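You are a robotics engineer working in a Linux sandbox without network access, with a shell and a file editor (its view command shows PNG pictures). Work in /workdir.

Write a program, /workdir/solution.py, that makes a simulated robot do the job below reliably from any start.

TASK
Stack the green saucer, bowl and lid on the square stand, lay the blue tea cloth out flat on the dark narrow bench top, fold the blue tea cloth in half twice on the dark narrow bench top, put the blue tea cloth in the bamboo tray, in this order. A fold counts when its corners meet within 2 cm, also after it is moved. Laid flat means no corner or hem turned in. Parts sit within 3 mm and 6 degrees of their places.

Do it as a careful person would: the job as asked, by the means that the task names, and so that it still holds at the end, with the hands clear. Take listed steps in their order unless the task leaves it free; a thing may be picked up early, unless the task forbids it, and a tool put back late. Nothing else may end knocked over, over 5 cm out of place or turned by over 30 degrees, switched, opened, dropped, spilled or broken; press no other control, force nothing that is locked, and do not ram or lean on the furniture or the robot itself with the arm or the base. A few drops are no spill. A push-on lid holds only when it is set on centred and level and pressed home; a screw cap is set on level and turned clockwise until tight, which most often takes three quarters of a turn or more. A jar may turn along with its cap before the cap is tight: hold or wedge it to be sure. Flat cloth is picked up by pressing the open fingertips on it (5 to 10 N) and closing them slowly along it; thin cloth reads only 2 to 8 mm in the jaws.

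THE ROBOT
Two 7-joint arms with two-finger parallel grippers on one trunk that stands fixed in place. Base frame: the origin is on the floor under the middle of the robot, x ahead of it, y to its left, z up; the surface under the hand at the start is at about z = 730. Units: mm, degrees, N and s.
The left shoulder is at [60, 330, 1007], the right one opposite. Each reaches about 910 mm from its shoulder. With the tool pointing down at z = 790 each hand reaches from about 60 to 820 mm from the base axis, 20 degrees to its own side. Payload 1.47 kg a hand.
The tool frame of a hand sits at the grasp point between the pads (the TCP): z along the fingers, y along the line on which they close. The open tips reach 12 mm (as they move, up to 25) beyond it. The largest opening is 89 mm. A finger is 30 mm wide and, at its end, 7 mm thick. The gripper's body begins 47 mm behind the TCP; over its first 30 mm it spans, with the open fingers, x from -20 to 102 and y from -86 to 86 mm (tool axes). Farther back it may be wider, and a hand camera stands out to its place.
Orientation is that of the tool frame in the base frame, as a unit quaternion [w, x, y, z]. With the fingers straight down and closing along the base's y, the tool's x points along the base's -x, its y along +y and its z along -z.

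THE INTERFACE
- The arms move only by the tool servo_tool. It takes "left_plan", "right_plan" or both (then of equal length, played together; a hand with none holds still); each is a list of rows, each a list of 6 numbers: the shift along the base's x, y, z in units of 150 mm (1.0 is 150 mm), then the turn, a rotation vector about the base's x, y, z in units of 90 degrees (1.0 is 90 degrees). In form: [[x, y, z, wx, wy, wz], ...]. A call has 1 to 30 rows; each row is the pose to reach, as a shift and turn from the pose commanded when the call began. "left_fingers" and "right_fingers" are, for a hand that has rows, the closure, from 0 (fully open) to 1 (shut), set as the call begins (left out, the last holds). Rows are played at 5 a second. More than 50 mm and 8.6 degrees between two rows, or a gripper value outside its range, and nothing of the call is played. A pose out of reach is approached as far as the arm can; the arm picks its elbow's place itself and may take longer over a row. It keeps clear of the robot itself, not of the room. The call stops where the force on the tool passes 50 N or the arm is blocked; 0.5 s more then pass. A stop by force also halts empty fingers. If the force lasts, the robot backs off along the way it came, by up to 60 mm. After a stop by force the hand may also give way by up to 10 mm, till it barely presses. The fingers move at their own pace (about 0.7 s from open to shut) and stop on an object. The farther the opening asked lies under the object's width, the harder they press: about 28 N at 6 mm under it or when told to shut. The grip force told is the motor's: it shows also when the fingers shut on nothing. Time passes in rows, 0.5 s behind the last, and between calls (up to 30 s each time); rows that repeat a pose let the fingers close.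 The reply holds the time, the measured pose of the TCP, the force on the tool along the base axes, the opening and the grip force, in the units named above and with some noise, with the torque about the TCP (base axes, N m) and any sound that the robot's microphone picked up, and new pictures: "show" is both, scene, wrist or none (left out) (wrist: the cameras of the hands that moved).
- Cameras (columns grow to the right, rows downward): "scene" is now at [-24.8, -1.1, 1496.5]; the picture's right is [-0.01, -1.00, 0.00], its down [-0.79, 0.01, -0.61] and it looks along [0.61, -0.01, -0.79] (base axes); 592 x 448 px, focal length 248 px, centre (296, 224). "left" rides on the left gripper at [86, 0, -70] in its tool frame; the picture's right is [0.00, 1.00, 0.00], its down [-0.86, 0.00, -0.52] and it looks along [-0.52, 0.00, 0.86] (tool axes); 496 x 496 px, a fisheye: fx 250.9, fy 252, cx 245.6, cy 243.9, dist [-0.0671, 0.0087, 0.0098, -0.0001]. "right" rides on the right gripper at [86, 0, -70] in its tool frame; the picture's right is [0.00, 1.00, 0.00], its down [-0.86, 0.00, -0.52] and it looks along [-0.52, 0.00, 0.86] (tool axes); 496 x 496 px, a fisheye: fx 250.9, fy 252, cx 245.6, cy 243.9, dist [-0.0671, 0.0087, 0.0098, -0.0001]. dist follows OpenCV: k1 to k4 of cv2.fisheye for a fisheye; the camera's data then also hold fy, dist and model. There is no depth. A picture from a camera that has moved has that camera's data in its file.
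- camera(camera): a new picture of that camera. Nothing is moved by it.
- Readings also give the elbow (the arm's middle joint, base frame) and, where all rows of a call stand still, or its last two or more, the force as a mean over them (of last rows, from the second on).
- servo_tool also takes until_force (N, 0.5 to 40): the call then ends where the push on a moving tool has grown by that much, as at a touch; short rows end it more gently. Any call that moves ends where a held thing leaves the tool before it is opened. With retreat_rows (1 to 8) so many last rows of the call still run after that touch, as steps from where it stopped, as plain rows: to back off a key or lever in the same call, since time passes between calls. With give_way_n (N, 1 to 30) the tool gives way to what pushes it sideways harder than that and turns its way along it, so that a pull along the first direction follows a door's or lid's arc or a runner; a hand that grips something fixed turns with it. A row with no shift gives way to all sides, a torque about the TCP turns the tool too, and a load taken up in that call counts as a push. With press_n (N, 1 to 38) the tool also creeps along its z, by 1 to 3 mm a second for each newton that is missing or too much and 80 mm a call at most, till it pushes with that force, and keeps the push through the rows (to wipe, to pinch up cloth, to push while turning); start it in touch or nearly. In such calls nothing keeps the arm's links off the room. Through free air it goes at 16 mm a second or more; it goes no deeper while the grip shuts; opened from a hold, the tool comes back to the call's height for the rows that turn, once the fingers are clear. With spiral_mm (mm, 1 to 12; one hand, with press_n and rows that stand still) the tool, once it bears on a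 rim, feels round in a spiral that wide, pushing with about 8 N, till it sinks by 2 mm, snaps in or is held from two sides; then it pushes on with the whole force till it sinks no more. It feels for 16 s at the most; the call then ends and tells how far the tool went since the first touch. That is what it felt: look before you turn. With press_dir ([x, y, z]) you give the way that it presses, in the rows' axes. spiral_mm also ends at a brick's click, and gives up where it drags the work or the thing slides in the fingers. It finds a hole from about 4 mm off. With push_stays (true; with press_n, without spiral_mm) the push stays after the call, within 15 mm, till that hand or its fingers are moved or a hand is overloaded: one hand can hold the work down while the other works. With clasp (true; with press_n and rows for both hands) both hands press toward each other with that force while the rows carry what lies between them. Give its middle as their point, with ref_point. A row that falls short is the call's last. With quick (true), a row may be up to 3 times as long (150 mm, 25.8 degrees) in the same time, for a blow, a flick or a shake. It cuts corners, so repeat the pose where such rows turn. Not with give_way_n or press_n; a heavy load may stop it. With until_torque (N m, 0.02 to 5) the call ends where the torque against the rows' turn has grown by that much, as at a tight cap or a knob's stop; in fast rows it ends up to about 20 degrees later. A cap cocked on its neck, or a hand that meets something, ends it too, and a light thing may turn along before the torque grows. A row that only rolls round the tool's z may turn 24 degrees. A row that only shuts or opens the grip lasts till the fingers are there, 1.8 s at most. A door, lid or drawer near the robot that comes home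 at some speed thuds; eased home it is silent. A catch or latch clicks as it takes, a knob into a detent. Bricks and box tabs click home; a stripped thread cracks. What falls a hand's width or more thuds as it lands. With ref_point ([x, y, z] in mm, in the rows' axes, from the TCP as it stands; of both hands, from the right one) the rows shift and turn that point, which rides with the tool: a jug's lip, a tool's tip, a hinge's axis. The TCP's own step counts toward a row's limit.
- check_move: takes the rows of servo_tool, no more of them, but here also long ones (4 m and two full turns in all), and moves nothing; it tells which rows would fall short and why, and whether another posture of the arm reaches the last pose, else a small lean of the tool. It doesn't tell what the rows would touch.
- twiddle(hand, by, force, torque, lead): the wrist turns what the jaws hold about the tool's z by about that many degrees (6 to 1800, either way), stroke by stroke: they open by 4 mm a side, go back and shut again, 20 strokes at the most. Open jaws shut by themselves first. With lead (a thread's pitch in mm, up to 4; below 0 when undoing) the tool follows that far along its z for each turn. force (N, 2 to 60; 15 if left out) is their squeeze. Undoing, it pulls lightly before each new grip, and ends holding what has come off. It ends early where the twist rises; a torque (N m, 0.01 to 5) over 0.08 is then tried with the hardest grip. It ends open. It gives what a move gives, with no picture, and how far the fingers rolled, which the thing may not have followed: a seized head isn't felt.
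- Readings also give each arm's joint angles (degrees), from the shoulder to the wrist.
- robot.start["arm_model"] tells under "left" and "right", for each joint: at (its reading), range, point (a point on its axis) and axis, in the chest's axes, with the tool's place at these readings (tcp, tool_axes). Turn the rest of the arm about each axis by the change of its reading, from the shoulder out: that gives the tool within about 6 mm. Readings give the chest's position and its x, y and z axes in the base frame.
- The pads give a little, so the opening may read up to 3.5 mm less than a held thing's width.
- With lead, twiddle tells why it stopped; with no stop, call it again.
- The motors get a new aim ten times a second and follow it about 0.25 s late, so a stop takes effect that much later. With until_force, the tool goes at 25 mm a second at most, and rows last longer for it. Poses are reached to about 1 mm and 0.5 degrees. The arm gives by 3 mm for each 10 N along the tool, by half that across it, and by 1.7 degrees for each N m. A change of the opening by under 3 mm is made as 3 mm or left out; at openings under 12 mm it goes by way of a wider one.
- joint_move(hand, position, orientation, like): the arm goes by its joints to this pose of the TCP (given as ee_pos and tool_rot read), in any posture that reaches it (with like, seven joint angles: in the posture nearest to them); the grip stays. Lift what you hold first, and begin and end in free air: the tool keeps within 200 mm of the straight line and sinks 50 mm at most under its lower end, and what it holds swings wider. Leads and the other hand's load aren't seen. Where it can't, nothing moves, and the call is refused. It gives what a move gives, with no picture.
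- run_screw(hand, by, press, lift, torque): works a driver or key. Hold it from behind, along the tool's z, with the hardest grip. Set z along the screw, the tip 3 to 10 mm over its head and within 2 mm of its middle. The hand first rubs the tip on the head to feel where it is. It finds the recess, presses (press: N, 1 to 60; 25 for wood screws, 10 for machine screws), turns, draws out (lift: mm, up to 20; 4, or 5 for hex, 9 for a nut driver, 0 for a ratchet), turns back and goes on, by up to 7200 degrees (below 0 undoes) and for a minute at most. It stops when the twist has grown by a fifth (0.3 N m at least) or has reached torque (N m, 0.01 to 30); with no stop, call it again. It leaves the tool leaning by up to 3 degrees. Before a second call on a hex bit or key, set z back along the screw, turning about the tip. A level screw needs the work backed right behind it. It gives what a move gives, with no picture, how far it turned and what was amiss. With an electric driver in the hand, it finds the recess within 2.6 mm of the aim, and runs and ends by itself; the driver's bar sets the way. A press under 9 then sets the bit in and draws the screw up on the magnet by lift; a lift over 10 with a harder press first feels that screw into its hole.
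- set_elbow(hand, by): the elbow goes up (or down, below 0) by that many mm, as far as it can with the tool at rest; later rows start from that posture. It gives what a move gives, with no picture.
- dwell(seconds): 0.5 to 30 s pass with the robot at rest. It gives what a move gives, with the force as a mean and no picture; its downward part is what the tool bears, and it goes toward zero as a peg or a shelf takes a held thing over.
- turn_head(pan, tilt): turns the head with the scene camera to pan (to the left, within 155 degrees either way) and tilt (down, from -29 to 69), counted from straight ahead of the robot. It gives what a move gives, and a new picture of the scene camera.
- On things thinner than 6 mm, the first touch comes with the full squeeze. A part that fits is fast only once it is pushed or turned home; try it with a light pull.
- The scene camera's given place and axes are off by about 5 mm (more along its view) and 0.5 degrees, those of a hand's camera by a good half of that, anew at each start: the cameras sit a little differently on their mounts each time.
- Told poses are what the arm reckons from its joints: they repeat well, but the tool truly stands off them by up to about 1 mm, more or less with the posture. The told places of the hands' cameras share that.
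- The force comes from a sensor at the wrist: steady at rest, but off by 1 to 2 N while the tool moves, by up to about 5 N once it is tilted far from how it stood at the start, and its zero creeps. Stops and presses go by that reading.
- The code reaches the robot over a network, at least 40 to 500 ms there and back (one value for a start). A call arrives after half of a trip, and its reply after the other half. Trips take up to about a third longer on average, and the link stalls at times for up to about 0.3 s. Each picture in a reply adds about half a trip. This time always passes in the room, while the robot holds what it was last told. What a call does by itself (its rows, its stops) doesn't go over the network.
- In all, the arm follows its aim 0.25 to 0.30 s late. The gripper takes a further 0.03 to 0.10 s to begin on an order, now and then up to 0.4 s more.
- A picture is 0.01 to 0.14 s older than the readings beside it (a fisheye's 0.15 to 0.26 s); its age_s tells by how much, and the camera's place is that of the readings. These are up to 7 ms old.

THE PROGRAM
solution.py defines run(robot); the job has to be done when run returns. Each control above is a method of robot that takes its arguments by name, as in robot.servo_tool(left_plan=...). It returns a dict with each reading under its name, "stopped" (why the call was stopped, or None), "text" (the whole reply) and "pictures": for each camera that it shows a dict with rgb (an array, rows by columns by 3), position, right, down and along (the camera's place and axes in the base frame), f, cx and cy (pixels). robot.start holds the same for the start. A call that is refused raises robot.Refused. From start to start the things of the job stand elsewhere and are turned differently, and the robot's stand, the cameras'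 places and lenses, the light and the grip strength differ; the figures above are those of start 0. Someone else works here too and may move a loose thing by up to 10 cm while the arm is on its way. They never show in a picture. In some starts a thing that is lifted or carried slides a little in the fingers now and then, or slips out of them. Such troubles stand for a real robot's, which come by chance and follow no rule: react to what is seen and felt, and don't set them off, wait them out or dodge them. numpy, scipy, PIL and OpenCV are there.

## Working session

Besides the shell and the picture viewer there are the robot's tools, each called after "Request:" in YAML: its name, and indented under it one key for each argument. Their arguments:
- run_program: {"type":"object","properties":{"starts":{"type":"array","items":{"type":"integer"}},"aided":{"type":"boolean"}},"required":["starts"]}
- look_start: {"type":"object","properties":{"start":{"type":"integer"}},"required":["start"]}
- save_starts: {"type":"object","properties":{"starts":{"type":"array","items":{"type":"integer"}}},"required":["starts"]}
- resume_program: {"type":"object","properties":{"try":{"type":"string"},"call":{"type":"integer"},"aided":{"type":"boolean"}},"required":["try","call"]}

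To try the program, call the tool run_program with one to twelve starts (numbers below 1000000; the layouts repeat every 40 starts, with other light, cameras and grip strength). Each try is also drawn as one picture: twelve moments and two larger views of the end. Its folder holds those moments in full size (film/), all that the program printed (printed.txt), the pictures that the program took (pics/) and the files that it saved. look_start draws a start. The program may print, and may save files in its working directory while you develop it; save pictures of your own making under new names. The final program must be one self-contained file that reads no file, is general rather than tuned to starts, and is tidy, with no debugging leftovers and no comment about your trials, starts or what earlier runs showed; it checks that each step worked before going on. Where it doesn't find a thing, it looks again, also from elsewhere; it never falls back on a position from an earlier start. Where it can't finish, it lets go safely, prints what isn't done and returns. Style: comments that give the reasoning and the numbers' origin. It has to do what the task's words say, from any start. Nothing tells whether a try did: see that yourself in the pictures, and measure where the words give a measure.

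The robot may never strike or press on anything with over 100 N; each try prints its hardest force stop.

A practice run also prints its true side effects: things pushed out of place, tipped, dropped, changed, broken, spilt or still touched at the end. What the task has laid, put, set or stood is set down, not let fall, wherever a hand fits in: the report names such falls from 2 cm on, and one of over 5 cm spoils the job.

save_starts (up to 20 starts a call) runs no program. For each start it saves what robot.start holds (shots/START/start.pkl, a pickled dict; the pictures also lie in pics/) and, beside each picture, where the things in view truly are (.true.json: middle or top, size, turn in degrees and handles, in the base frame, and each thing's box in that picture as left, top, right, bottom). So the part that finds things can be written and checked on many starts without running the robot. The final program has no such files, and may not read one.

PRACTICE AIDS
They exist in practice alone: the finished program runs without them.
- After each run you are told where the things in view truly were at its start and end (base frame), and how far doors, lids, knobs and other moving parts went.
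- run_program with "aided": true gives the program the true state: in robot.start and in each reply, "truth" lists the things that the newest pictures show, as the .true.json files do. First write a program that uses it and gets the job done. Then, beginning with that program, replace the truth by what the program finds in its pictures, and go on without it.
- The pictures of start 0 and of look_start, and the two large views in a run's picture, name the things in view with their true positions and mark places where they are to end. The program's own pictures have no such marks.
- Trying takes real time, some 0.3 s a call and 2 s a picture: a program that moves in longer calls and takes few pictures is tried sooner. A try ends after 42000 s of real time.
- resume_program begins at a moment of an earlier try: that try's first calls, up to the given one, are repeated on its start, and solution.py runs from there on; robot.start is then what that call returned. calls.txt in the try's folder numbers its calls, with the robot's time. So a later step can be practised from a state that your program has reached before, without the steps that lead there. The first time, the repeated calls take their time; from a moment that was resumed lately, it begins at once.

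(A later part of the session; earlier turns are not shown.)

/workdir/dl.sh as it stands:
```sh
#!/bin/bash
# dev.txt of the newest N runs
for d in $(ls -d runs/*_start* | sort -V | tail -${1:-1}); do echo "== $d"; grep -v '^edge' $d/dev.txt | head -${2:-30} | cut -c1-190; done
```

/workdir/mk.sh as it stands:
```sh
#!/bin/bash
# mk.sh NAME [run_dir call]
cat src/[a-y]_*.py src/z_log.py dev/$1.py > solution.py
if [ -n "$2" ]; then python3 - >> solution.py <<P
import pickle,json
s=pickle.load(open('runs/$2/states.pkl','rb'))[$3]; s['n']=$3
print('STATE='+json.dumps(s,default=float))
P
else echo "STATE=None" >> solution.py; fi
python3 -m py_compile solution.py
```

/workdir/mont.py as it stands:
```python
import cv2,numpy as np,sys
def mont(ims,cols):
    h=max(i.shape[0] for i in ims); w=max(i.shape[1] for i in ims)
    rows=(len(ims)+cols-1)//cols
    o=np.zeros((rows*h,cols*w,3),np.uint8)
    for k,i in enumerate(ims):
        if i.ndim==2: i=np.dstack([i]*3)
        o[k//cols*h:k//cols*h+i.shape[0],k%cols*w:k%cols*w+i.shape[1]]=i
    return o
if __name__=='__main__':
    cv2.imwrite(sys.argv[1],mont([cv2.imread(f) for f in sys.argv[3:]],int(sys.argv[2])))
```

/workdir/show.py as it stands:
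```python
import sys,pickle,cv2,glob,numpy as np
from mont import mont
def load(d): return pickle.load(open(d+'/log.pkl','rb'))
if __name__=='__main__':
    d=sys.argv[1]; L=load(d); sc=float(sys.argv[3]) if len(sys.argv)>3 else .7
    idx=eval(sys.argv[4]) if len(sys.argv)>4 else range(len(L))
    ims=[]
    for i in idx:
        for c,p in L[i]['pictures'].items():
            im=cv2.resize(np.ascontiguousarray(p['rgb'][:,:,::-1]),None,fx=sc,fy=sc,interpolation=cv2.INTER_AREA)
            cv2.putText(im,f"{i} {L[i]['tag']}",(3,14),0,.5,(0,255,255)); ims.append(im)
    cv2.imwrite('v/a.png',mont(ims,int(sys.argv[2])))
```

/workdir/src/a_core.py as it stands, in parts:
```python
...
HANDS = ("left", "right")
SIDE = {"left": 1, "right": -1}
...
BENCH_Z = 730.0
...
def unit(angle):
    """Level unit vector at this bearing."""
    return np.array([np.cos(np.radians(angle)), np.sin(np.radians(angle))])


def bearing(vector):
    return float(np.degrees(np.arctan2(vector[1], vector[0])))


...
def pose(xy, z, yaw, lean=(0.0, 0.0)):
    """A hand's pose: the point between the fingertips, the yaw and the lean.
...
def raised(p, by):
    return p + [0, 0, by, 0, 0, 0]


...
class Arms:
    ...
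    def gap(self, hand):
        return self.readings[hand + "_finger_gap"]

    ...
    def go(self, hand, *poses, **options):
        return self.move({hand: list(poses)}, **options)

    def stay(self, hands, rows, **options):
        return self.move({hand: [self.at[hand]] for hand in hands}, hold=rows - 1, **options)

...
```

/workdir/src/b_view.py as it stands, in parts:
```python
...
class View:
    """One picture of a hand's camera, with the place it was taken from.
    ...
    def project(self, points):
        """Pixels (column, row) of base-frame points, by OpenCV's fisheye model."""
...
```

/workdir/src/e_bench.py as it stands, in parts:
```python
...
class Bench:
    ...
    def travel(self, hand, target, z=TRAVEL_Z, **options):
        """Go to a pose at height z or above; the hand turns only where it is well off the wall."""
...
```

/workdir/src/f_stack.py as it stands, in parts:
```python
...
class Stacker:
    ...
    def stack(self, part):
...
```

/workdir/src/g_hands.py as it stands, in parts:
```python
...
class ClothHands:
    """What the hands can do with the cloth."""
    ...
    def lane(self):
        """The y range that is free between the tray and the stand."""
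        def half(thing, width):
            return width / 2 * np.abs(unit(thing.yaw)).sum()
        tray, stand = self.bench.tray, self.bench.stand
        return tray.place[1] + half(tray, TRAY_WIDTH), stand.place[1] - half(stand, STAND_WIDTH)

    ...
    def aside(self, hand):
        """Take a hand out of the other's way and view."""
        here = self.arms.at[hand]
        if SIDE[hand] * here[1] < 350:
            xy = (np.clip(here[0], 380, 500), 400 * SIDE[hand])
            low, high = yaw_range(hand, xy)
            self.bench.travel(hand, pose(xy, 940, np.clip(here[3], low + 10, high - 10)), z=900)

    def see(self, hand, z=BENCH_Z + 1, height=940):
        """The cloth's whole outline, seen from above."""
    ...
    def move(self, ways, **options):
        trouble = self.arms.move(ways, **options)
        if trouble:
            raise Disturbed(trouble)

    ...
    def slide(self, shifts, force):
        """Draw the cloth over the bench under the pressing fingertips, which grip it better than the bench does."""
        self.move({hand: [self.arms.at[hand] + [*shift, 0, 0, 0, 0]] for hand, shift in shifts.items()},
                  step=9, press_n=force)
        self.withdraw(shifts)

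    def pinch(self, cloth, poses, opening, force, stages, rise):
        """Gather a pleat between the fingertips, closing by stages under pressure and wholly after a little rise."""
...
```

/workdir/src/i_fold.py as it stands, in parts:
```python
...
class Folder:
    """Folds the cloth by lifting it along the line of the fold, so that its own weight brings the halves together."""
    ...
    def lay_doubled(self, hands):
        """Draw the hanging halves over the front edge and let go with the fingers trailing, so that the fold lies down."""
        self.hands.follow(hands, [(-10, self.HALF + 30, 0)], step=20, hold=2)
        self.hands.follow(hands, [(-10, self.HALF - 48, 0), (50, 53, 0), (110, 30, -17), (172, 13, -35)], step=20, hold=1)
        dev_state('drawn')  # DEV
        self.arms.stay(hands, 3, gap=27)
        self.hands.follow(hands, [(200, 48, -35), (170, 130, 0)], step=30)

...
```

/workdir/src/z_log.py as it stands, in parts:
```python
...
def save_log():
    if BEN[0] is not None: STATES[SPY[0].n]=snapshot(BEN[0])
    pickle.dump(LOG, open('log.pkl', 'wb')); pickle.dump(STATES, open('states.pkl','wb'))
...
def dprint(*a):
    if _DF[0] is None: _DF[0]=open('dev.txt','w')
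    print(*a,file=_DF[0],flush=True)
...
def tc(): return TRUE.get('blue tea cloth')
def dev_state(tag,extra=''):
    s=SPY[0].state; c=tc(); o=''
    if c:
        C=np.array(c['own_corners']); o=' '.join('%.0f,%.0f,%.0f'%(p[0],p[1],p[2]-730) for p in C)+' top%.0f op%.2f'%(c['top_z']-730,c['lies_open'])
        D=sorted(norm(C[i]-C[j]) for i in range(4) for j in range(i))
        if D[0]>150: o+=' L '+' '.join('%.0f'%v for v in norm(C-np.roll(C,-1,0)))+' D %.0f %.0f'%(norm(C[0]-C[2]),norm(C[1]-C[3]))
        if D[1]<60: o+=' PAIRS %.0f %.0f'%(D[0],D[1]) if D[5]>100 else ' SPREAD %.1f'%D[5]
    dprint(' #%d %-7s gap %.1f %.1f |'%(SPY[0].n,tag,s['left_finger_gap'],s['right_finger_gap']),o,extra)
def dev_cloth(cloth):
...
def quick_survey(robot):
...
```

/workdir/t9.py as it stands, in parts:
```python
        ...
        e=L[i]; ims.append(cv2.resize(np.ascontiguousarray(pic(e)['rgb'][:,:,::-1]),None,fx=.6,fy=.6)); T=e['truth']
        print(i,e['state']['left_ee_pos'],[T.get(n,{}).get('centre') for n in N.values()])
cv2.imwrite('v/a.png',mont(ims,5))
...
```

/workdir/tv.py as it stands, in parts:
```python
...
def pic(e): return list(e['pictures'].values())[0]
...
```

```bash
cd /workdir && for r in 019 021 022 025; do echo "== $r"; head -14 runs/${r}_start1/printed.txt | cut -c1-170; done; python3 - <<'P'
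import cv2,glob,numpy as np
from mont import mont
fs=sorted(glob.glob('runs/022_start1/pics/*.png'))[-7:]+sorted(glob.glob('runs/044_start5/pics/*right.png'))[-3:]
ims=[cv2.resize(cv2.imread(f)[20:400,60:440],(310,310),interpolation=cv2.INTER_AREA) for f in fs]
cv2.imwrite('v/a.png',mont(ims,5))
P
```

```text
== 019
 t102 [306, 4, 753] F [-1.6, -0.9, 11.0] gap 60.1 2.8 [[255, -133, 745], [254, 131, 735], [253, 138, 739], [257, -127, 740]] 0.53 [8, 8, 264, 265, 271, 258]
 t104 [307, 4, 756] F [0.7, -0.1, 9.6] gap 35.6 2.0 [[256, -121, 745], [255, 121, 735], [253, 127, 739], [258, -115, 740]] 0.47 [8, 7, 242, 242, 248, 236]
 t106 [307, 4, 757] F [-0.3, -0.9, 9.7] gap 12.5 1.8 [[253, -106, 745], [255, 110, 735], [253, 117, 741], [256, -102, 740]] 0.43 [7, 9, 216, 219, 223, 212]
 t107 [305, 2, 759] F [-0.4, 0.2, 0.1] gap 11.7 0.1 [[252, -110, 744], [254, 109, 733], [253, 117, 741], [255, -106, 739]] 0.44 [7, 11, 219, 223, 227, 215]
 t114 [305, 2, 760] F [-0.3, 0.1, 0.6] gap 2.9 5.3 [[250, -106, 744], [254, 104, 732], [253, 115, 741], [254, -102, 739]] 0.42 [8, 14, 210, 217, 221, 206]
 t117 [305, 3, 926] F [0.0, -0.1, -0.2] gap 2.9 5.1 [[246, -13, 793], [254, 3, 801], [243, 8, 788], [254, -9, 793]] 0.08 [9, 18, 20, 21, 22, 14]
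 t124 [190, 2, 836] F [0.0, 0.1, 0.0] gap 2.9 5.0 [[200, -51, 699], [191, -45, 709], [187, -55, 696], [199, -43, 698]] 0.07 [8, 17, 15, 17, 14, 14]
 t127 [380, 3, 765] F [-0.3, 0.0, -0.1] gap 2.9 5.6 [[262, -54, 731], [266, -54, 734], [255, -55, 743], [257, -47, 731]] 0.25 [9, 14, 5, 15, 14, 12]
 t131 [320, 2, 906] F [-0.2, 0.3, 0.1] gap 26.8 0.1 [[262, -54, 731], [265, -54, 734], [255, -55, 743], [257, -47, 731]] 0.26 [9, 13, 4, 15, 14, 11]
== 021
 t136 [369, 3, 752] F [0.3, -2.0, 7.4] gap 56.7 2.1 [[262, -54, 731], [266, -54, 734], [256, -55, 743], [258, -46, 731]] 0.26 [9, 13, 5, 15, 13, 12]
 t137 [365, 3, 755] F [3.3, -1.0, 7.7] gap 42.9 2.0 [[266, -54, 731], [269, -54, 734], [259, -54, 743], [261, -46, 731]] 0.25 [9, 13, 4, 15, 14, 12]
 t139 [357, 4, 756] F [2.4, 0.0, 7.1] gap 24.7 1.0 [[268, -53, 731], [272, -53, 734], [262, -54, 743], [264, -45, 731]] 0.23 [9, 13, 5, 15, 13, 12]
 t140 [349, 4, 757] F [1.3, -1.1, 9.4] gap 15.6 2.1 [[265, -53, 731], [268, -52, 734], [258, -53, 743], [260, -44, 731]] 0.21 [10, 13, 4, 15, 14, 12]
 t144 [347, 2, 759] F [-0.1, 0.1, 0.1] gap 8.8 23.7 [[258, -52, 731], [263, -50, 735], [251, -52, 743], [254, -44, 731]] 0.2 [9, 15, 7, 15, 14, 12]
 t147 [300, 3, 906] F [-0.4, 0.1, 0.3] gap 8.3 24.0 [[305, -50, 779], [290, -49, 803], [280, -55, 793], [301, -48, 787]] 0.07 [9, 15, 28, 23, 29, 19]
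 t151 [397, -130, 906] F [-0.4, 0.4, 0.2] gap 8.8 23.9 [[347, -135, 778], [345, -118, 805], [341, -109, 794], [349, -131, 786]] 0.08 [9, 15, 32, 25, 31, 23]
 t153 [396, -199, 860] F [-0.5, 0.0, 0.0] gap 8.8 23.9 [[345, -165, 743], [343, -172, 762], [338, -160, 756], [348, -167, 748]] 0.11 [6, 14, 20, 15, 16, 16]
 t156 [397, -314, 773] F [-0.2, 0.0, 0.2] gap 9.1 23.9 [[346, -202, 736], [343, -224, 739], [340, -213, 748], [350, -205, 737]] 0.22 [5, 15, 22, 17, 17, 20]
 t161 [397, -269, 905] F [-0.5, 0.0, 0.2] gap 31.2 0.1 [[346, -201, 736], [342, -223, 739], [340, -213, 749], [350, -205, 737]] 0.25 [6, 14, 23, 18, 19, 20]
== 022
 t134 [411, 12, 758] F [0.1, -0.2, -0.3] gap 0.0 19.6 [[262, -54, 731], [265, -54, 734], [255, -55, 743], [257, -47, 731]] 0.26 [9, 13, 4, 15, 14, 11]
 t137 [326, 12, 758] F [0.1, -0.1, 0.1] gap 0.0 19.4 [[203, -58, 731], [206, -58, 735], [196, -59, 744], [198, -51, 731]] 0.25 [9, 13, 5, 15, 15, 11]
 ["right hand out of reach, approached as far as the arm can: row 3 (row 3: the arm would meet the robot's body; short by 4.0 mm and 0.0 degrees)"]
 t142 [179, -4, 780] F [0.0, 0.0, 0.3] gap 49.9 0.1 [[203, -58, 731], [206, -58, 735], [196, -59, 744], [198, -51, 731]] 0.26 [9, 13, 5, 15, 15, 11]
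 t144 [215, -5, 772] F [-0.4, 0.3, 0.0] gap 49.9 0.0 [[204, -59, 731], [209, -52, 735], [199, -58, 744], [200, -51, 731]] 0.26 [9, 15, 9, 15, 14, 10]
 t146 [215, -5, 772] F [-0.1, 0.1, 0.0] gap 0.0 19.4 [[204, -59, 731], [224, -42, 755], [199, -58, 745], [200, -51, 731]] 0.26 [9, 31, 36, 16, 15, 35]
 t150 [321, -6, 905] F [-0.5, -0.1, 0.4] gap 0.0 19.5 [[204, -59, 731], [208, -57, 734], [198, -59, 743], [199, -51, 731]] 0.26 [9, 14, 5, 14, 13, 11]
 t153 [397, -130, 905] F [-0.2, 0.3, -0.1] gap 0.0 19.4 [[204, -59, 731], [208, -57, 734], [198, -59, 743], [199, -51, 731]] 0.26 [9, 14, 5, 14, 13, 11]
 t156 [407, -206, 865] F [-0.4, 0.0, 0.4] gap 0.0 19.6 [[204, -59, 731], [208, -57, 734], [198, -59, 743], [199, -51, 731]] 0.26 [9, 14, 5, 14, 13, 11]
 t159 [408, -324, 769] F [0.0, -0.1, 0.1] gap 0.0 19.5 [[204, -59, 731], [208, -57, 734], [198, -59, 743], [199, -51, 731]] 0.26 [9, 14, 5, 14, 13, 11]
 t164 [408, -271, 905] F [-0.2, -0.2, 0.3] gap 26.8 0.0 [[204, -59, 731], [208, -57, 734], [198, -59, 743], [199, -51, 731]] 0.26 [9, 14, 5, 14, 13, 11]
== 025
 t139 [377, 9, 756] F [-2.5, -1.8, 11.8] gap 42.4 1.1 [[262, -54, 731], [267, -54, 735], [257, -55, 744], [257, -47, 731]] 0.26 [9, 13, 6, 15, 14, 13]
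 t141 [378, 9, 757] F [-0.9, -0.8, 10.6] gap 23.9 2.8 [[265, -55, 731], [272, -53, 735], [262, -55, 744], [260, -47, 731]] 0.25 [9, 14, 8, 15, 13, 14]
 t142 [378, 10, 758] F [-0.9, 0.2, 10.3] gap 13.3 2.7 [[267, -55, 731], [277, -52, 736], [266, -53, 746], [262, -47, 731]] 0.24 [9, 15, 12, 17, 15, 17]
 t151 [376, 9, 758] F [-0.1, 0.1, 0.6] gap 4.4 3.0 [[270, -58, 731], [280, -53, 736], [270, -55, 747], [265, -50, 731]] 0.23 [9, 15, 12, 17, 16, 16]
 t152 [383, 8, 764] F [-0.3, 0.0, 0.3] gap 4.4 2.5 [[280, -62, 731], [289, -56, 735], [278, -59, 745], [274, -54, 731]] 0.22 [10, 15, 12, 15, 14, 16]
 t156 [393, -125, 766] F [-0.1, 0.4, 0.4] gap 4.4 3.1 [[312, -29, 731], [325, -39, 735], [317, -29, 744], [319, -23, 731]] 0.22 [9, 16, 17, 14, 14, 18]
 t159 [392, -201, 778] F [-0.3, 0.1, 0.4] gap 4.4 2.6 [[317, -102, 731], [329, -112, 735], [322, -103, 744], [324, -96, 731]] 0.22 [9, 15, 16, 15, 14, 17]
 t161 [393, -250, 772] F [-0.3, 0.0, 0.2] gap 4.4 2.4 [[320, -153, 734], [331, -159, 750], [323, -147, 755], [328, -151, 733]] 0.22 [8, 15, 20, 23, 22, 19]
 t163 [393, -322, 767] F [-0.1, -0.1, 0.9] gap 4.4 3.0 [[319, -217, 736], [329, -229, 741], [323, -221, 750], [326, -213, 737]] 0.23 [8, 13, 16, 16, 15, 17]
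 t167 [394, -323, 763] F [-1.7, -0.1, 6.9] gap 14.3 0.2 [[319, -216, 736], [328, -226, 740], [322, -218, 750], [326, -212, 736]] 0.24 [8, 14, 14, 16, 14, 15]
 t169 [393, -322, 761] F [-0.9, 0.4, 6.6] gap 46.3 0.8 [[320, -213, 736], [328, -220, 740], [323, -213, 751], [327, -208, 736]] 0.26 [9, 14, 11, 16, 15, 13]
 t172 [397, -250, 904] F [-0.5, 0.2, 0.4] gap 46.3 0.0 [[320, -213, 736], [327, -220, 740], [323, -213, 751], [327, -208, 736]] 0.26 [9, 14, 11, 16, 15, 13]
```

View /workdir/v/a.png

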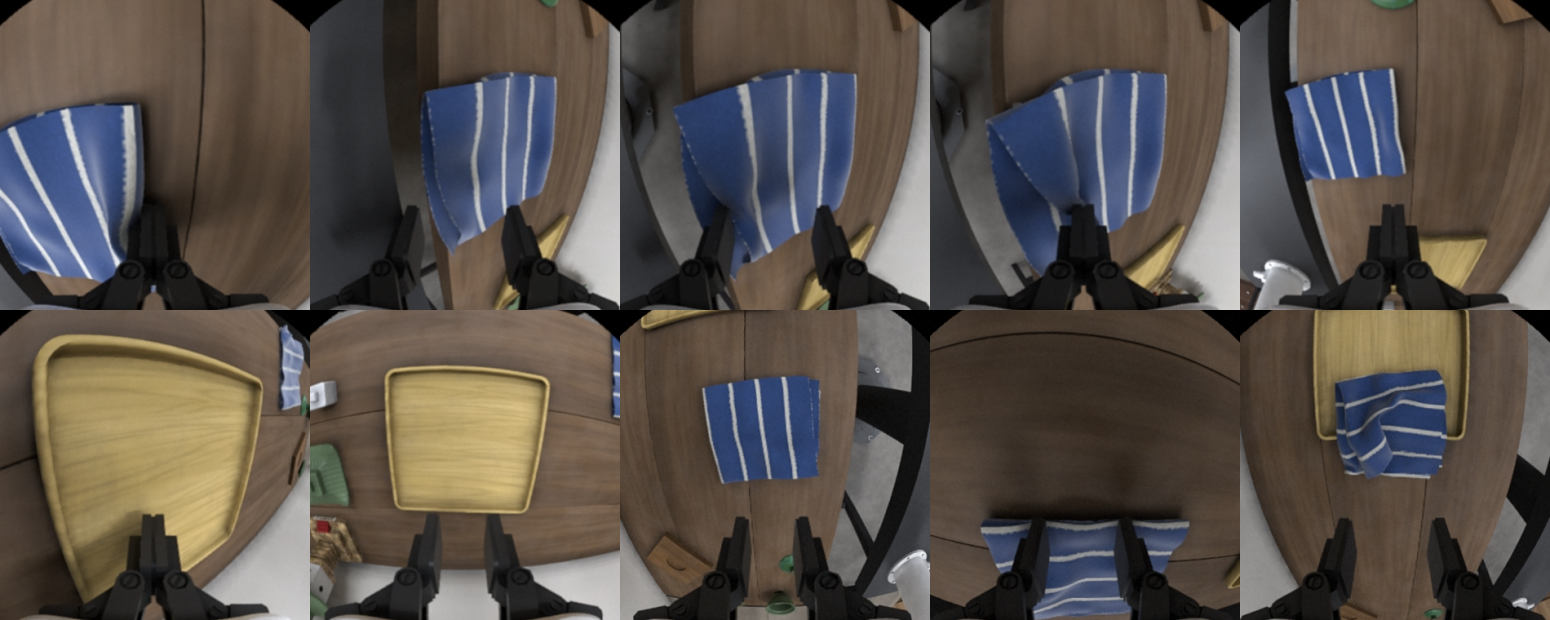

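```bash
cd /workdir && cat > dev/f4.py <<'P'
def run(robot):
    robot,B=quick_survey(robot)
    try:
        H=ClothHands(B); F=Folder(H); A=B.arms
        H.expected=np.array([B.edge+115,np.mean(H.lane())])
        strip=H.see('left',733)
        near_right, far_right, far_left, near_left = strip.corners
        hems, crease = (near_left + near_right) / 2, (far_left + far_right) / 2
        yaw = bearing(near_left + far_left - near_right - far_right)-90
        u=unit(yaw)
        poses={'left':pose(hems+IN[0]*u,BENCH_Z,yaw,LEAN[0]*u),'right':pose(crease-IN[1]*u,BENCH_Z,yaw-180,-LEAN[1]*u)}
        dprint(poses)
        H.pinch(strip,poses,OP,FF,STEPS,UP)
        st=dict(A.at); y0=st['left'][1]
        def way(stops): return {h:[pose((st[h][0],y0+y),BENCH_Z+z,st[h][3],(poses[h][4],l)) for y,z,l in stops] for h in HANDS}
        H.move(way([(0,60,0),(0,165,0)]),step=20,hold=2); dev_state('up')
        robot.camera(camera='scene')
        H.move(way([(75,165,0),(70,140,0),(45,105,0),(0,62,8),(-45,30,20),(-85,13,35)]),step=15,hold=1); dev_state('drawn')
        A.stay(HANDS,3,gap=27)
        H.move(way([(-113,48,35),(-83,130,0)]),step=30)
        H.expected=np.array([st['left'][0]+50,y0-10])
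        H.see('right',736,900)
    except (Failed,Disturbed) as e: print('FAILED',e)
    finally: save_log()
IN=(20,22);LEAN=(6,0);OP=50;FF=10;STEPS=[30,14];UP=6
P
./mk.sh f4 043_start5 97
```

```text
(no output)
```

Request:
resume_program:
  try: "043_start5"
  call: 97
  aided: true

```text
start 5: the program ran to its end; ended at 250 s after 12 calls; force stops 0; side effects: tea cloth is still touched; picture: runs/045_start5/film.png
truly, at the start (base frame, mm): square brewing stand middle [564.0, 241.0, 737.0], turned 133.0 degrees; green saucer middle [523.0, 412.0, 739.0], turned -14.0 degrees; brewing bowl middle [396.0, 398.0, 753.0], turned -38.0 degrees; brewing bowl lid middle [372.0, 276.0, 743.0], turned -160.0 degrees; blue tea cloth middle [547.0, -3.0, 748.0], its own corners [[526.0, -46.0, 733.0], [513.0, 74.0, 731.0], [614.0, 91.0, 731.0], [568.0, -135.0, 731.0]], 35% lying open; dark narrow bench top top [524.0, -265.0, 730.0], turned -90.0 degrees; cloth tray top [500.0, -255.0, 735.0], turned -90.0 degrees; bamboo tray middle [500.0, -255.0, 739.0], turned -90.0 degrees
truly, at the end (base frame, mm): square brewing stand middle [624.0, 280.0, 737.0], turned 133.0 degrees; green saucer middle [523.0, 412.0, 739.0], turned -14.0 degrees; brewing bowl middle [396.0, 398.0, 753.0], turned -38.0 degrees; brewing bowl lid middle [372.0, 276.0, 743.0], turned -160.0 degrees; blue tea cloth middle [425.0, -4.0, 785.0], its own corners [[359.0, -45.0, 731.0], [367.0, 34.0, 731.0], [383.0, 45.0, 731.0], [363.0, -40.0, 731.0]], 17% lying open; dark narrow bench top top [524.0, -265.0, 730.0], turned -90.0 degrees; cloth tray top [500.0, -255.0, 735.0], turned -90.0 degrees; bamboo tray middle [500.0, -255.0, 739.0], turned -90.0 degrees
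FAILED out of reach
```

```bash
cd /workdir && ./dl.sh
```

```text
== runs/045_start5
 #99 see     gap 26.9 26.9 | 350,-140,6 352,134,3 353,137,1 350,-140,3 top6 op0.53 PAIRS 3 4 | d 142 141 w 280 279 dent 5.6
{'left': array([367.7,  -1.1, 730. ,   0.1,   6. ,   0. ]), 'right': array([ 467.5,   -1.2,  730. , -179.9,    0. ,    0. ])}
 #108 pinched gap 10.2 2.9 | 355,-124,6 359,113,3 364,122,1 354,-124,3 top19 op0.44 PAIRS 3 10 
   [109] left hand out of reach, approached as far as the arm can: row 6 (row 6: the arm would meet the other arm; short by 9.0 mm and 0.0 degrees)
```

```bash
cd /workdir && python3 - <<'P'
import cv2,glob,numpy as np
a=cv2.imread('runs/045_start5/film.png'); print(a.shape)
h=a.shape[0]
cv2.imwrite('v/a.png',a[int(h*.55):])
P
```

```text
(1000, 1280, 3)
```

View /workdir/v/a.png

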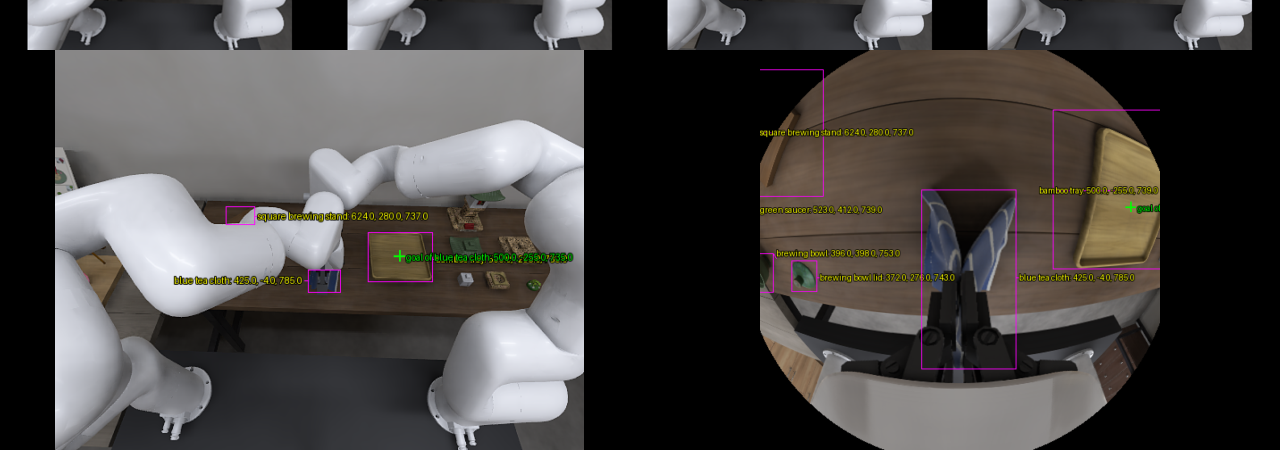

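```bash
cd /workdir && cat > dev/f5.py <<'P'
def run(robot):
    robot,B=quick_survey(robot)
    try:
        H=ClothHands(B); F=Folder(H); A=B.arms
        H.expected=np.array([B.edge+115,np.mean(H.lane())])
        strip=H.see('left',733)
        near_right, far_right, far_left, near_left = strip.corners
        hems, crease = (near_left + near_right) / 2, (far_left + far_right) / 2
        yaw = bearing(near_left + far_left - near_right - far_right)-90
        u=unit(yaw); H.aside('left')
        poses={'right':pose(crease-IN*u,BENCH_Z,yaw-180)}
        H.pinch(strip,poses,OP,FF,STEPS,UP)
        st=dict(A.at); y0=st['right'][1]
        def way(stops): return {h:[pose((st[h][0],y0+y),BENCH_Z+z,st[h][3],(0,l)) for y,z,l in stops] for h in poses}
        H.move(way([(0,100,0)]),step=20,hold=1); dev_state('half')
        H.move(way([(0,200,0)]),step=20,hold=4); dev_state('up')
        robot.camera(camera='right');robot.camera(camera='left')
        H.move(way([(85,190,0),(75,150,0),(45,105,0),(0,62,8),(-45,30,20),(-85,13,35)]),step=15,hold=1); dev_state('drawn')
        A.stay(poses,3,gap=27)
        H.move(way([(-113,48,35),(-83,130,0)]),step=30)
        H.expected=np.array([st['right'][0]-50,y0-10])
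        H.see('right',736,900)
    except (Failed,Disturbed) as e: print('FAILED',e)
    finally: save_log()
IN=22;OP=50;FF=10;STEPS=[30,14];UP=6
P
./mk.sh f5 043_start5 97; cat > lp.py <<'P'
# lp.py N cols size: last N wrist pictures of the newest run(s)
import sys,glob,cv2,re
from mont import mont
n,cols,size=map(int,sys.argv[1:4]); k=int(sys.argv[4]) if len(sys.argv)>4 else 1
ds=sorted(glob.glob('runs/*_start*'),key=lambda d:(int(d[5:].split('_')[0]),d))[-k:]
fs=[f for d in ds for f in sorted(glob.glob(d+'/pics/*t.png'))[-n:]]
cv2.imwrite('v/a.png',mont([cv2.resize(cv2.imread(f)[10:390,56:436],(size,size),interpolation=cv2.INTER_AREA) for f in fs],cols))
P
```

```text
(no output)
```

Request:
resume_program:
  try: "043_start5"
  call: 97
  aided: true

```text
start 5: the program ran to its end; ended at 270 s after 20 calls; force stops 0; side effects: none; picture: runs/046_start5/film.png
truly, at the start (base frame, mm): square brewing stand middle [564.0, 241.0, 737.0], turned 133.0 degrees; green saucer middle [523.0, 412.0, 739.0], turned -14.0 degrees; brewing bowl middle [396.0, 398.0, 753.0], turned -38.0 degrees; brewing bowl lid middle [372.0, 276.0, 743.0], turned -160.0 degrees; blue tea cloth middle [547.0, -3.0, 748.0], its own corners [[526.0, -46.0, 733.0], [513.0, 74.0, 731.0], [614.0, 91.0, 731.0], [568.0, -135.0, 731.0]], 35% lying open; dark narrow bench top top [524.0, -265.0, 730.0], turned -90.0 degrees; cloth tray top [500.0, -255.0, 735.0], turned -90.0 degrees; bamboo tray middle [500.0, -255.0, 739.0], turned -90.0 degrees
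truly, at the end (base frame, mm): square brewing stand middle [624.0, 280.0, 737.0], turned 133.0 degrees; green saucer middle [523.0, 412.0, 739.0], turned -14.0 degrees; brewing bowl middle [396.0, 398.0, 753.0], turned -38.0 degrees; brewing bowl lid middle [372.0, 276.0, 743.0], turned -160.0 degrees; blue tea cloth middle [435.0, -24.0, 736.0], its own corners [[373.0, 24.0, 731.0], [402.0, 57.0, 738.0], [419.0, 60.0, 744.0], [396.0, 60.0, 731.0]], 26% lying open; dark narrow bench top top [524.0, -265.0, 730.0], turned -90.0 degrees; cloth tray top [500.0, -255.0, 735.0], turned -90.0 degrees; lotus bud middle [427.0, 712.0, 796.0], turned -90.0 degrees; bamboo tray middle [500.0, -255.0, 739.0], turned -90.0 degrees; small pink petal middle [288.0, 697.0, 769.0], turned 0.0 degrees; small pink petal middle [358.0, 731.0, 769.0], turned 0.0 degrees; petal rack middle [353.0, 765.0, 740.0], turned -90.0 degrees; small pink petal middle [288.0, 765.0, 769.0], turned 0.0 degrees; brass incense cup middle [503.0, 770.0, 739.0], turned -90.0 degrees; small pink petal middle [358.0, 799.0, 769.0], turned 0.0 degrees
```

```bash
cd /workdir && ./dl.sh; python3 lp.py 3 3 330
```

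```text
== runs/046_start5
 #99 see     gap 26.9 26.9 | 350,-140,6 352,134,3 353,137,1 350,-140,3 top6 op0.53 PAIRS 3 4 | d 142 141 w 280 279 dent 5.6
 #108 pinched gap 26.9 3.5 | 367,-135,6 384,133,3 385,136,1 367,-135,3 top21 op0.46 PAIRS 3 4 
 #109 half    gap 26.9 3.5 | 372,-72,4 415,84,2 418,87,1 372,-72,3 top112 op0.25 PAIRS 1 4 
 #110 up      gap 26.9 3.5 | 385,-17,58 424,28,57 428,13,43 397,1,48 top212 op0.11 SPREAD 59.6 
 #113 drawn   gap 26.9 3.2 | 373,24,1 403,55,8 420,59,14 397,59,1 top23 op0.25 SPREAD 60.0 
 #117 see     gap 26.9 27.2 | 373,24,1 402,57,8 419,60,14 396,60,1 top22 op0.26 SPREAD 59.8 | d 150 140 w 151 141 dent 12.3
```

View /workdir/v/a.png

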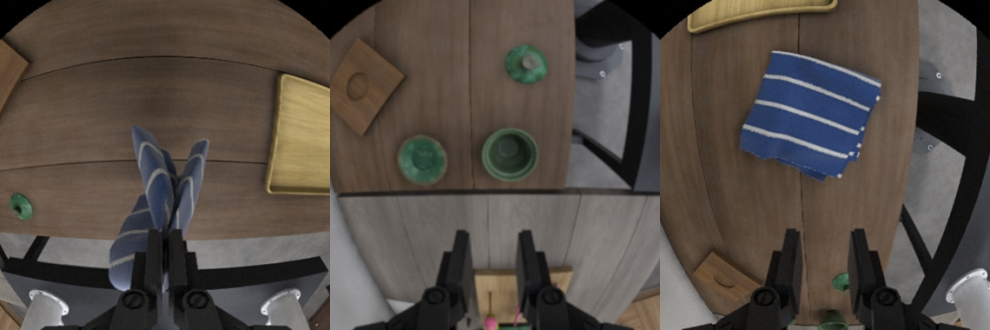

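```bash
cd /workdir && cat > dev/f6.py <<'P'
def spans():
    C=np.array(tc()['own_corners']); return np.array([C[1,1]-C[0,1],C[2,1]-C[3,1]])
def run(robot):
    robot,B=quick_survey(robot)
    try:
        H=ClothHands(B); F=Folder(H); A=B.arms; h='right'
        H.aside('left')
        for dy,din,OP,FF,STEPS,UP in VAR:
            C=np.array(tc()['own_corners'])[:,:2]; c=C.mean(0)+[din,dy]
            p=pose(c,BENCH_Z,-180)
            B.travel(h,raised(p,60),z=790,gap=OP); A.go(h,raised(p,9),step=25,hold=1); A.stay([h],5,press_n=FF)
            s0=spans(); o='%s %s: '%((dy,din,OP,FF,STEPS,UP),s0)
            for g in STEPS:
                A.stay([h],4,press_n=FF,gap=g); o+='g%.0f %s '%(A.gap(h),s0-spans())
            A.go(h,raised(A.at[h],UP),hold=1); o+='up %s '%(s0-spans())
            A.stay([h],5,gap=0); o+='SHUT %.1f %s '%(A.gap(h),s0-spans())
            A.go(h,raised(A.at[h],50),step=25,hold=1); o+='lift %s '%(s0-spans())
            A.go(h,raised(A.at[h],-50),step=25,hold=1)
            A.stay([h],4,gap=14); A.stay([h],5,press_n=8); A.stay([h],5,press_n=8,gap=OP); o+='undone %s'%(s0-spans())
            dprint(o)
            A.go(h,raised(A.at[h],60),step=30)
            C=np.array(tc()['own_corners'])[:,:2]
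            ps={'left':pose((C[[1,2],0].mean()+35,C[[1,2],1].min()-18),BENCH_Z,90),'right':pose((C[[0,3],0].mean()+35,C[[0,3],1].max()+18),BENCH_Z,-270)}
            for k in ('right','left'): B.travel(k,raised(ps[k],50),z=790,gap=0)
            A.move({k:[raised(ps[k],9)] for k in HANDS},step=25,hold=1); A.stay(HANDS,5,press_n=4)
            d=(279-spans().min())/2+2
            H.slide({k:np.array([0,SIDE[k]*d]) for k in HANDS},4); H.aside('left')
    except (Failed,Disturbed) as e: print('FAILED',e)
    finally: save_log()
VAR=[(0,50,60,10,[36,14],14),(42,50,60,16,[36,14],10),(-42,50,76,10,[45,16],16),(70,50,44,10,[14],8),(-70,50,60,6,[36,14],7),(21,50,60,10,[36,14],8),(-21,35,60,10,[48,36,25,14],8),(0,50,60,10,[36,14],8)]
P
./mk.sh f6 043_start5 97
```

```text
(no output)
```

Request:
resume_program:
  try: "043_start5"
  call: 97
  aided: true

```text
start 5: the program ran to its end; ended at 611 s after 164 calls; force stops 3, the hardest at 99 N; side effects: none; picture: runs/047_start5/film.png
truly, at the start (base frame, mm): square brewing stand middle [564.0, 241.0, 737.0], turned 133.0 degrees; green saucer middle [523.0, 412.0, 739.0], turned -14.0 degrees; brewing bowl middle [396.0, 398.0, 753.0], turned -38.0 degrees; brewing bowl lid middle [372.0, 276.0, 743.0], turned -160.0 degrees; blue tea cloth middle [547.0, -3.0, 748.0], its own corners [[526.0, -46.0, 733.0], [513.0, 74.0, 731.0], [614.0, 91.0, 731.0], [568.0, -135.0, 731.0]], 35% lying open; dark narrow bench top top [524.0, -265.0, 730.0], turned -90.0 degrees; cloth tray top [500.0, -255.0, 735.0], turned -90.0 degrees; bamboo tray middle [500.0, -255.0, 739.0], turned -90.0 degrees
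truly, at the end (base frame, mm): square brewing stand middle [624.0, 280.0, 737.0], turned 133.0 degrees; green saucer middle [523.0, 412.0, 739.0], turned -14.0 degrees; brewing bowl middle [396.0, 398.0, 753.0], turned -38.0 degrees; brewing bowl lid middle [372.0, 276.0, 743.0], turned -160.0 degrees; blue tea cloth middle [401.0, -185.0, 739.0], its own corners [[354.0, -291.0, 731.0], [357.0, -58.0, 731.0], [289.0, -133.0, 732.0], [390.0, -250.0, 731.0]], 37% lying open; dark narrow bench top top [524.0, -265.0, 730.0], turned -90.0 degrees; cloth tray top [523.0, -331.0, 735.0], turned -69.0 degrees; bamboo tray middle [523.0, -331.0, 739.0], turned -69.0 degrees; upper lantern storey middle [410.0, -455.0, 750.0], turned -90.0 degrees; large lantern roof middle [535.0, -500.0, 753.0], turned -90.0 degrees; lantern floor middle [410.0, -555.0, 745.0], turned -90.0 degrees; lotus bud middle [427.0, 712.0, 796.0], turned -90.0 degrees; finished pagoda lantern middle [677.0, -530.0, 869.0], turned -90.0 degrees; small pink petal middle [288.0, 697.0, 769.0], turned 0.0 degrees; small pink petal middle [358.0, 731.0, 769.0], turned 0.0 degrees; small pink petal middle [288.0, 765.0, 769.0], turned 0.0 degrees
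```

```bash
cd /workdir && ./dl.sh | sed 's/\.\]/]/g;s/\. / /g'
```

```text
== runs/047_start5
(0, 50, 60, 10, [36, 14], 14) [272 275]: g36 [24 23] g13 [54 50] up [48 47] SHUT 2.6 [62 56] lift [125 117] undone [ 36 105]
(42, 50, 60, 16, [36, 14], 10) [264 213]: g36 [23 10] g14 [40 11] up [37 10] SHUT 3.2 [47 19] lift [83 68] undone [10  5]
   [138] stopped in row 4 (right hand): the force on the tool passed its limit at 82 N (the readings are from after the stop); the commanded pose is now the measured one
   [139] right hand out of reach, approached as far as the arm can: row 14 (row 14: the arm would meet the other arm; short by 9.0 mm and 6.0 degrees)
(-42, 50, 76, 10, [45, 16], 16) [252 254]: g43 [25 17] g16 [44 38] up [41 36] SHUT 2.9 [51 44] lift [74 94] undone [17 79]
   [155] stopped in row 3 (left hand): the force on the tool passed its limit at 66 N (the readings are from after the stop) (hand on the other arm); the commanded pose is now the
(70, 50, 44, 10, [14], 8) [262 205]: g15 [24  1] up [26  2] SHUT 6.4 [33  6] lift [47  7] undone [17  9]
(-70, 50, 60, 6, [36, 14], 7) [261 195]: g35 [23 20] g14 [38 35] up [40 36] SHUT 4.5 [42 39] lift [75 56] undone [20 50]
   [194] stopped in row 3 (right hand): the force on the tool passed its limit at 99 N (the readings are from after the stop) (hand on the other arm); the commanded pose is now th
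(21, 50, 60, 10, [36, 14], 8) [258 162]: g36 [27 12] g13 [45 23] up [39 21] SHUT 2.9 [45 22] lift [89 43] undone [14  7]
(-21, 35, 60, 10, [48, 36, 25, 14], 8) [257 165]: g48 [8 5] g36 [19 14] g25 [32 23] g13 [47 34] up [38 32] SHUT 2.9 [47 41] lift [ 91 101] undone [14 20]
(0, 50, 60, 10, [36, 14], 8) [256 161]: g36 [19  9] g14 [41 23] up [36 22] SHUT 2.9 [45 28] lift [89 75] undone [24 45]
   [255] left hand out of reach, approached as far as the arm can: row 16 (row 16: joint 1 at its end (1 is at the shoulder); short by 27.0 mm and 0.0 degrees)
   [256] left hand out of reach, approached as far as the arm can: row 1 (row 1: joint 1 at its end (1 is at the shoulder); short by 31.0 mm and 3.0 degrees)
   [257] left hand out of reach, approached as far as the arm can: row 1 (row 1: joint 1 at its end (1 is at the shoulder); short by 21.0 mm and 1.0 degrees)
```

```bash
cd /workdir && cat > dev/f7.py <<'P'
def run(robot):
    robot,B=quick_survey(robot)
    try:
        H=ClothHands(B); F=Folder(H); A=B.arms; hand='right'; lane=np.mean(H.lane())
        H.expected=np.array([B.edge+115,lane])
        strip=H.see('left',733)
        near_right, far_right, far_left, near_left = strip.corners
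        hems, crease = (near_left + near_right) / 2, (far_left + far_right) / 2
        across = bearing(near_left + far_left - near_right - far_right)
        H.aside('left')
        H.pinch(strip,{hand:pose(hems+SHARE*(crease-hems),BENCH_Z,across-270)},OP,FF,STEPS,UP)
        top = raised(A.at[hand], 150)
        H.move({hand: [top, pose((top[0], lane), top[2], -90)]}, step=20, hold=1); dev_state('up')
        F.lay_doubled([hand])
        H.see('right',736,900)
    except (Failed,Disturbed) as e: print('FAILED',e)
    finally: save_log()
SHARE=.36;OP=60;FF=10;STEPS=[36,14];UP=14
P
./mk.sh f7 043_start5 97
```

```text
(no output)
```

Request:
resume_program:
  try: "043_start5"
  call: 97
  aided: true

```text
start 5: the program ran to its end; ended at 272 s after 19 calls; force stops 0; side effects: none; picture: runs/048_start5/film.png
truly, at the start (base frame, mm): square brewing stand middle [564.0, 241.0, 737.0], turned 133.0 degrees; green saucer middle [523.0, 412.0, 739.0], turned -14.0 degrees; brewing bowl middle [396.0, 398.0, 753.0], turned -38.0 degrees; brewing bowl lid middle [372.0, 276.0, 743.0], turned -160.0 degrees; blue tea cloth middle [547.0, -3.0, 748.0], its own corners [[526.0, -46.0, 733.0], [513.0, 74.0, 731.0], [614.0, 91.0, 731.0], [568.0, -135.0, 731.0]], 35% lying open; dark narrow bench top top [524.0, -265.0, 730.0], turned -90.0 degrees; cloth tray top [500.0, -255.0, 735.0], turned -90.0 degrees; bamboo tray middle [500.0, -255.0, 739.0], turned -90.0 degrees
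truly, at the end (base frame, mm): square brewing stand middle [624.0, 280.0, 737.0], turned 133.0 degrees; green saucer middle [523.0, 412.0, 739.0], turned -14.0 degrees; brewing bowl middle [396.0, 398.0, 753.0], turned -38.0 degrees; brewing bowl lid middle [372.0, 276.0, 743.0], turned -160.0 degrees; blue tea cloth middle [424.0, 14.0, 733.0], its own corners [[368.0, -55.0, 731.0], [367.0, -54.0, 735.0], [350.0, -48.0, 733.0], [351.0, -45.0, 731.0]], 27% lying open; dark narrow bench top top [524.0, -265.0, 730.0], turned -90.0 degrees; cloth tray top [500.0, -255.0, 735.0], turned -90.0 degrees; lotus bud middle [427.0, 712.0, 796.0], turned -90.0 degrees; bamboo tray middle [500.0, -255.0, 739.0], turned -90.0 degrees; small pink petal middle [288.0, 697.0, 769.0], turned 0.0 degrees; small pink petal middle [358.0, 731.0, 769.0], turned 0.0 degrees; petal rack middle [353.0, 765.0, 740.0], turned -90.0 degrees; small pink petal middle [288.0, 765.0, 769.0], turned 0.0 degrees; brass incense cup middle [503.0, 770.0, 739.0], turned -90.0 degrees; small pink petal middle [358.0, 799.0, 769.0], turned 0.0 degrees
```

```bash
cd /workdir && ./dl.sh; sed -i 's/^SHARE=.*/SHARE=.27;OP=64;FF=10;STEPS=[40,17];UP=14/' dev/f7.py; ./mk.sh f7 043_start5 97
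```

```text
== runs/048_start5
 #99 see     gap 26.9 26.9 | 350,-140,6 352,134,3 353,137,1 350,-140,3 top6 op0.53 PAIRS 3 4 | d 142 141 w 280 279 dent 5.6
 #108 pinched gap 26.9 3.2 | 348,-109,6 349,106,3 356,121,1 351,-116,3 top37 op0.42 PAIRS 8 17 
 #109 up      gap 26.9 2.9 | 424,-57,55 385,-51,51 398,-50,34 405,-48,35 top186 op0.08 SPREAD 39.7 
 #111 drawn   gap 26.9 2.9 | 368,-55,1 367,-54,5 350,-48,3 351,-45,1 top33 op0.26 SPREAD 19.7 
 #116 see     gap 26.9 26.9 | 368,-55,1 367,-54,5 350,-48,3 351,-45,1 top25 op0.27 SPREAD 19.7 | d 145 157 w 147 144 dent 8.7
```

Request:
resume_program:
  try: "043_start5"
  call: 97
  aided: true

```text
start 5: the program ran to its end; ended at 268 s after 19 calls; force stops 0; side effects: none; picture: runs/049_start5/film.png
truly, at the start (base frame, mm): square brewing stand middle [564.0, 241.0, 737.0], turned 133.0 degrees; green saucer middle [523.0, 412.0, 739.0], turned -14.0 degrees; brewing bowl middle [396.0, 398.0, 753.0], turned -38.0 degrees; brewing bowl lid middle [372.0, 276.0, 743.0], turned -160.0 degrees; blue tea cloth middle [547.0, -3.0, 748.0], its own corners [[526.0, -46.0, 733.0], [513.0, 74.0, 731.0], [614.0, 91.0, 731.0], [568.0, -135.0, 731.0]], 35% lying open; dark narrow bench top top [524.0, -265.0, 730.0], turned -90.0 degrees; cloth tray top [500.0, -255.0, 735.0], turned -90.0 degrees; bamboo tray middle [500.0, -255.0, 739.0], turned -90.0 degrees
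truly, at the end (base frame, mm): square brewing stand middle [624.0, 280.0, 737.0], turned 133.0 degrees; green saucer middle [523.0, 412.0, 739.0], turned -14.0 degrees; brewing bowl middle [396.0, 398.0, 753.0], turned -38.0 degrees; brewing bowl lid middle [372.0, 276.0, 743.0], turned -160.0 degrees; blue tea cloth middle [423.0, 23.0, 735.0], its own corners [[376.0, -46.0, 731.0], [368.0, -51.0, 731.0], [356.0, -43.0, 731.0], [354.0, -29.0, 731.0]], 27% lying open; dark narrow bench top top [524.0, -265.0, 730.0], turned -90.0 degrees; cloth tray top [500.0, -255.0, 735.0], turned -90.0 degrees; lotus bud middle [427.0, 712.0, 796.0], turned -90.0 degrees; bamboo tray middle [500.0, -255.0, 739.0], turned -90.0 degrees; small pink petal middle [288.0, 697.0, 769.0], turned 0.0 degrees; small pink petal middle [358.0, 731.0, 769.0], turned 0.0 degrees; petal rack middle [353.0, 765.0, 740.0], turned -90.0 degrees; small pink petal middle [288.0, 765.0, 769.0], turned 0.0 degrees; brass incense cup middle [503.0, 770.0, 739.0], turned -90.0 degrees; small pink petal middle [358.0, 799.0, 769.0], turned 0.0 degrees
```

```bash
cd /workdir && ./dl.sh; python3 lp.py 1 2 380 2
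```

```text
== runs/049_start5
 #99 see     gap 26.9 26.9 | 350,-140,6 352,134,3 353,137,1 350,-140,3 top6 op0.53 PAIRS 3 4 | d 142 141 w 280 279 dent 5.6
 #108 pinched gap 26.9 2.6 | 337,-105,6 343,103,3 350,117,1 343,-119,3 top35 op0.44 PAIRS 16 16 
 #109 up      gap 26.9 2.6 | 405,-47,57 383,-38,48 400,-41,36 406,-39,37 top185 op0.10 SPREAD 25.5 
 #111 drawn   gap 26.9 2.6 | 376,-46,1 370,-51,1 356,-44,1 354,-29,1 top36 op0.25 SPREAD 27.8 
 #116 see     gap 26.9 26.2 | 376,-46,1 368,-51,1 356,-43,1 354,-29,1 top22 op0.27 SPREAD 27.8 | d 146 152 w 148 144 dent 15.1
```

View /workdir/v/a.png

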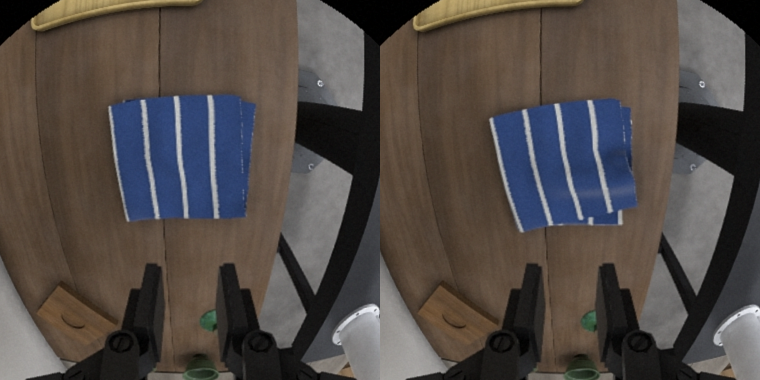

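```bash
cd /workdir && cat > t16.py <<'P'
from tv import *
L=load('runs/043_start5'); ims=[]
for e in (L[0],L[-1]):
    v=View(pic(e)); s=e['state']; w,x,y,z=s['left_tool_rot']; R=Rotation.from_quat([x,y,z,w]).as_matrix()
    Y,Z=np.meshgrid(np.arange(-70,70,.25),np.arange(-70,35,.25))
    P=np.array(s['left_ee_pos'])+np.stack([Y*0+12,Y,Z],-1)@R.T
    pix=v.project(P).astype(np.float32); im=cv2.remap(v.rgb,pix[...,0],pix[...,1],cv2.INTER_CUBIC)
    im=np.ascontiguousarray((255*np.clip(im/160,0,1)**.55).astype(np.uint8)[...,::-1])
    for zz in range(-60,31,10): cv2.putText(im,'%d-'%zz,(0,int((zz+70)*4)+4),0,.4,(0,255,255))
    ims.append(im); print(s['left_finger_gap'])
cv2.imwrite('v/a.png',np.hstack(ims))
P
python3 t16.py
```

```text
0.0
26.9
```

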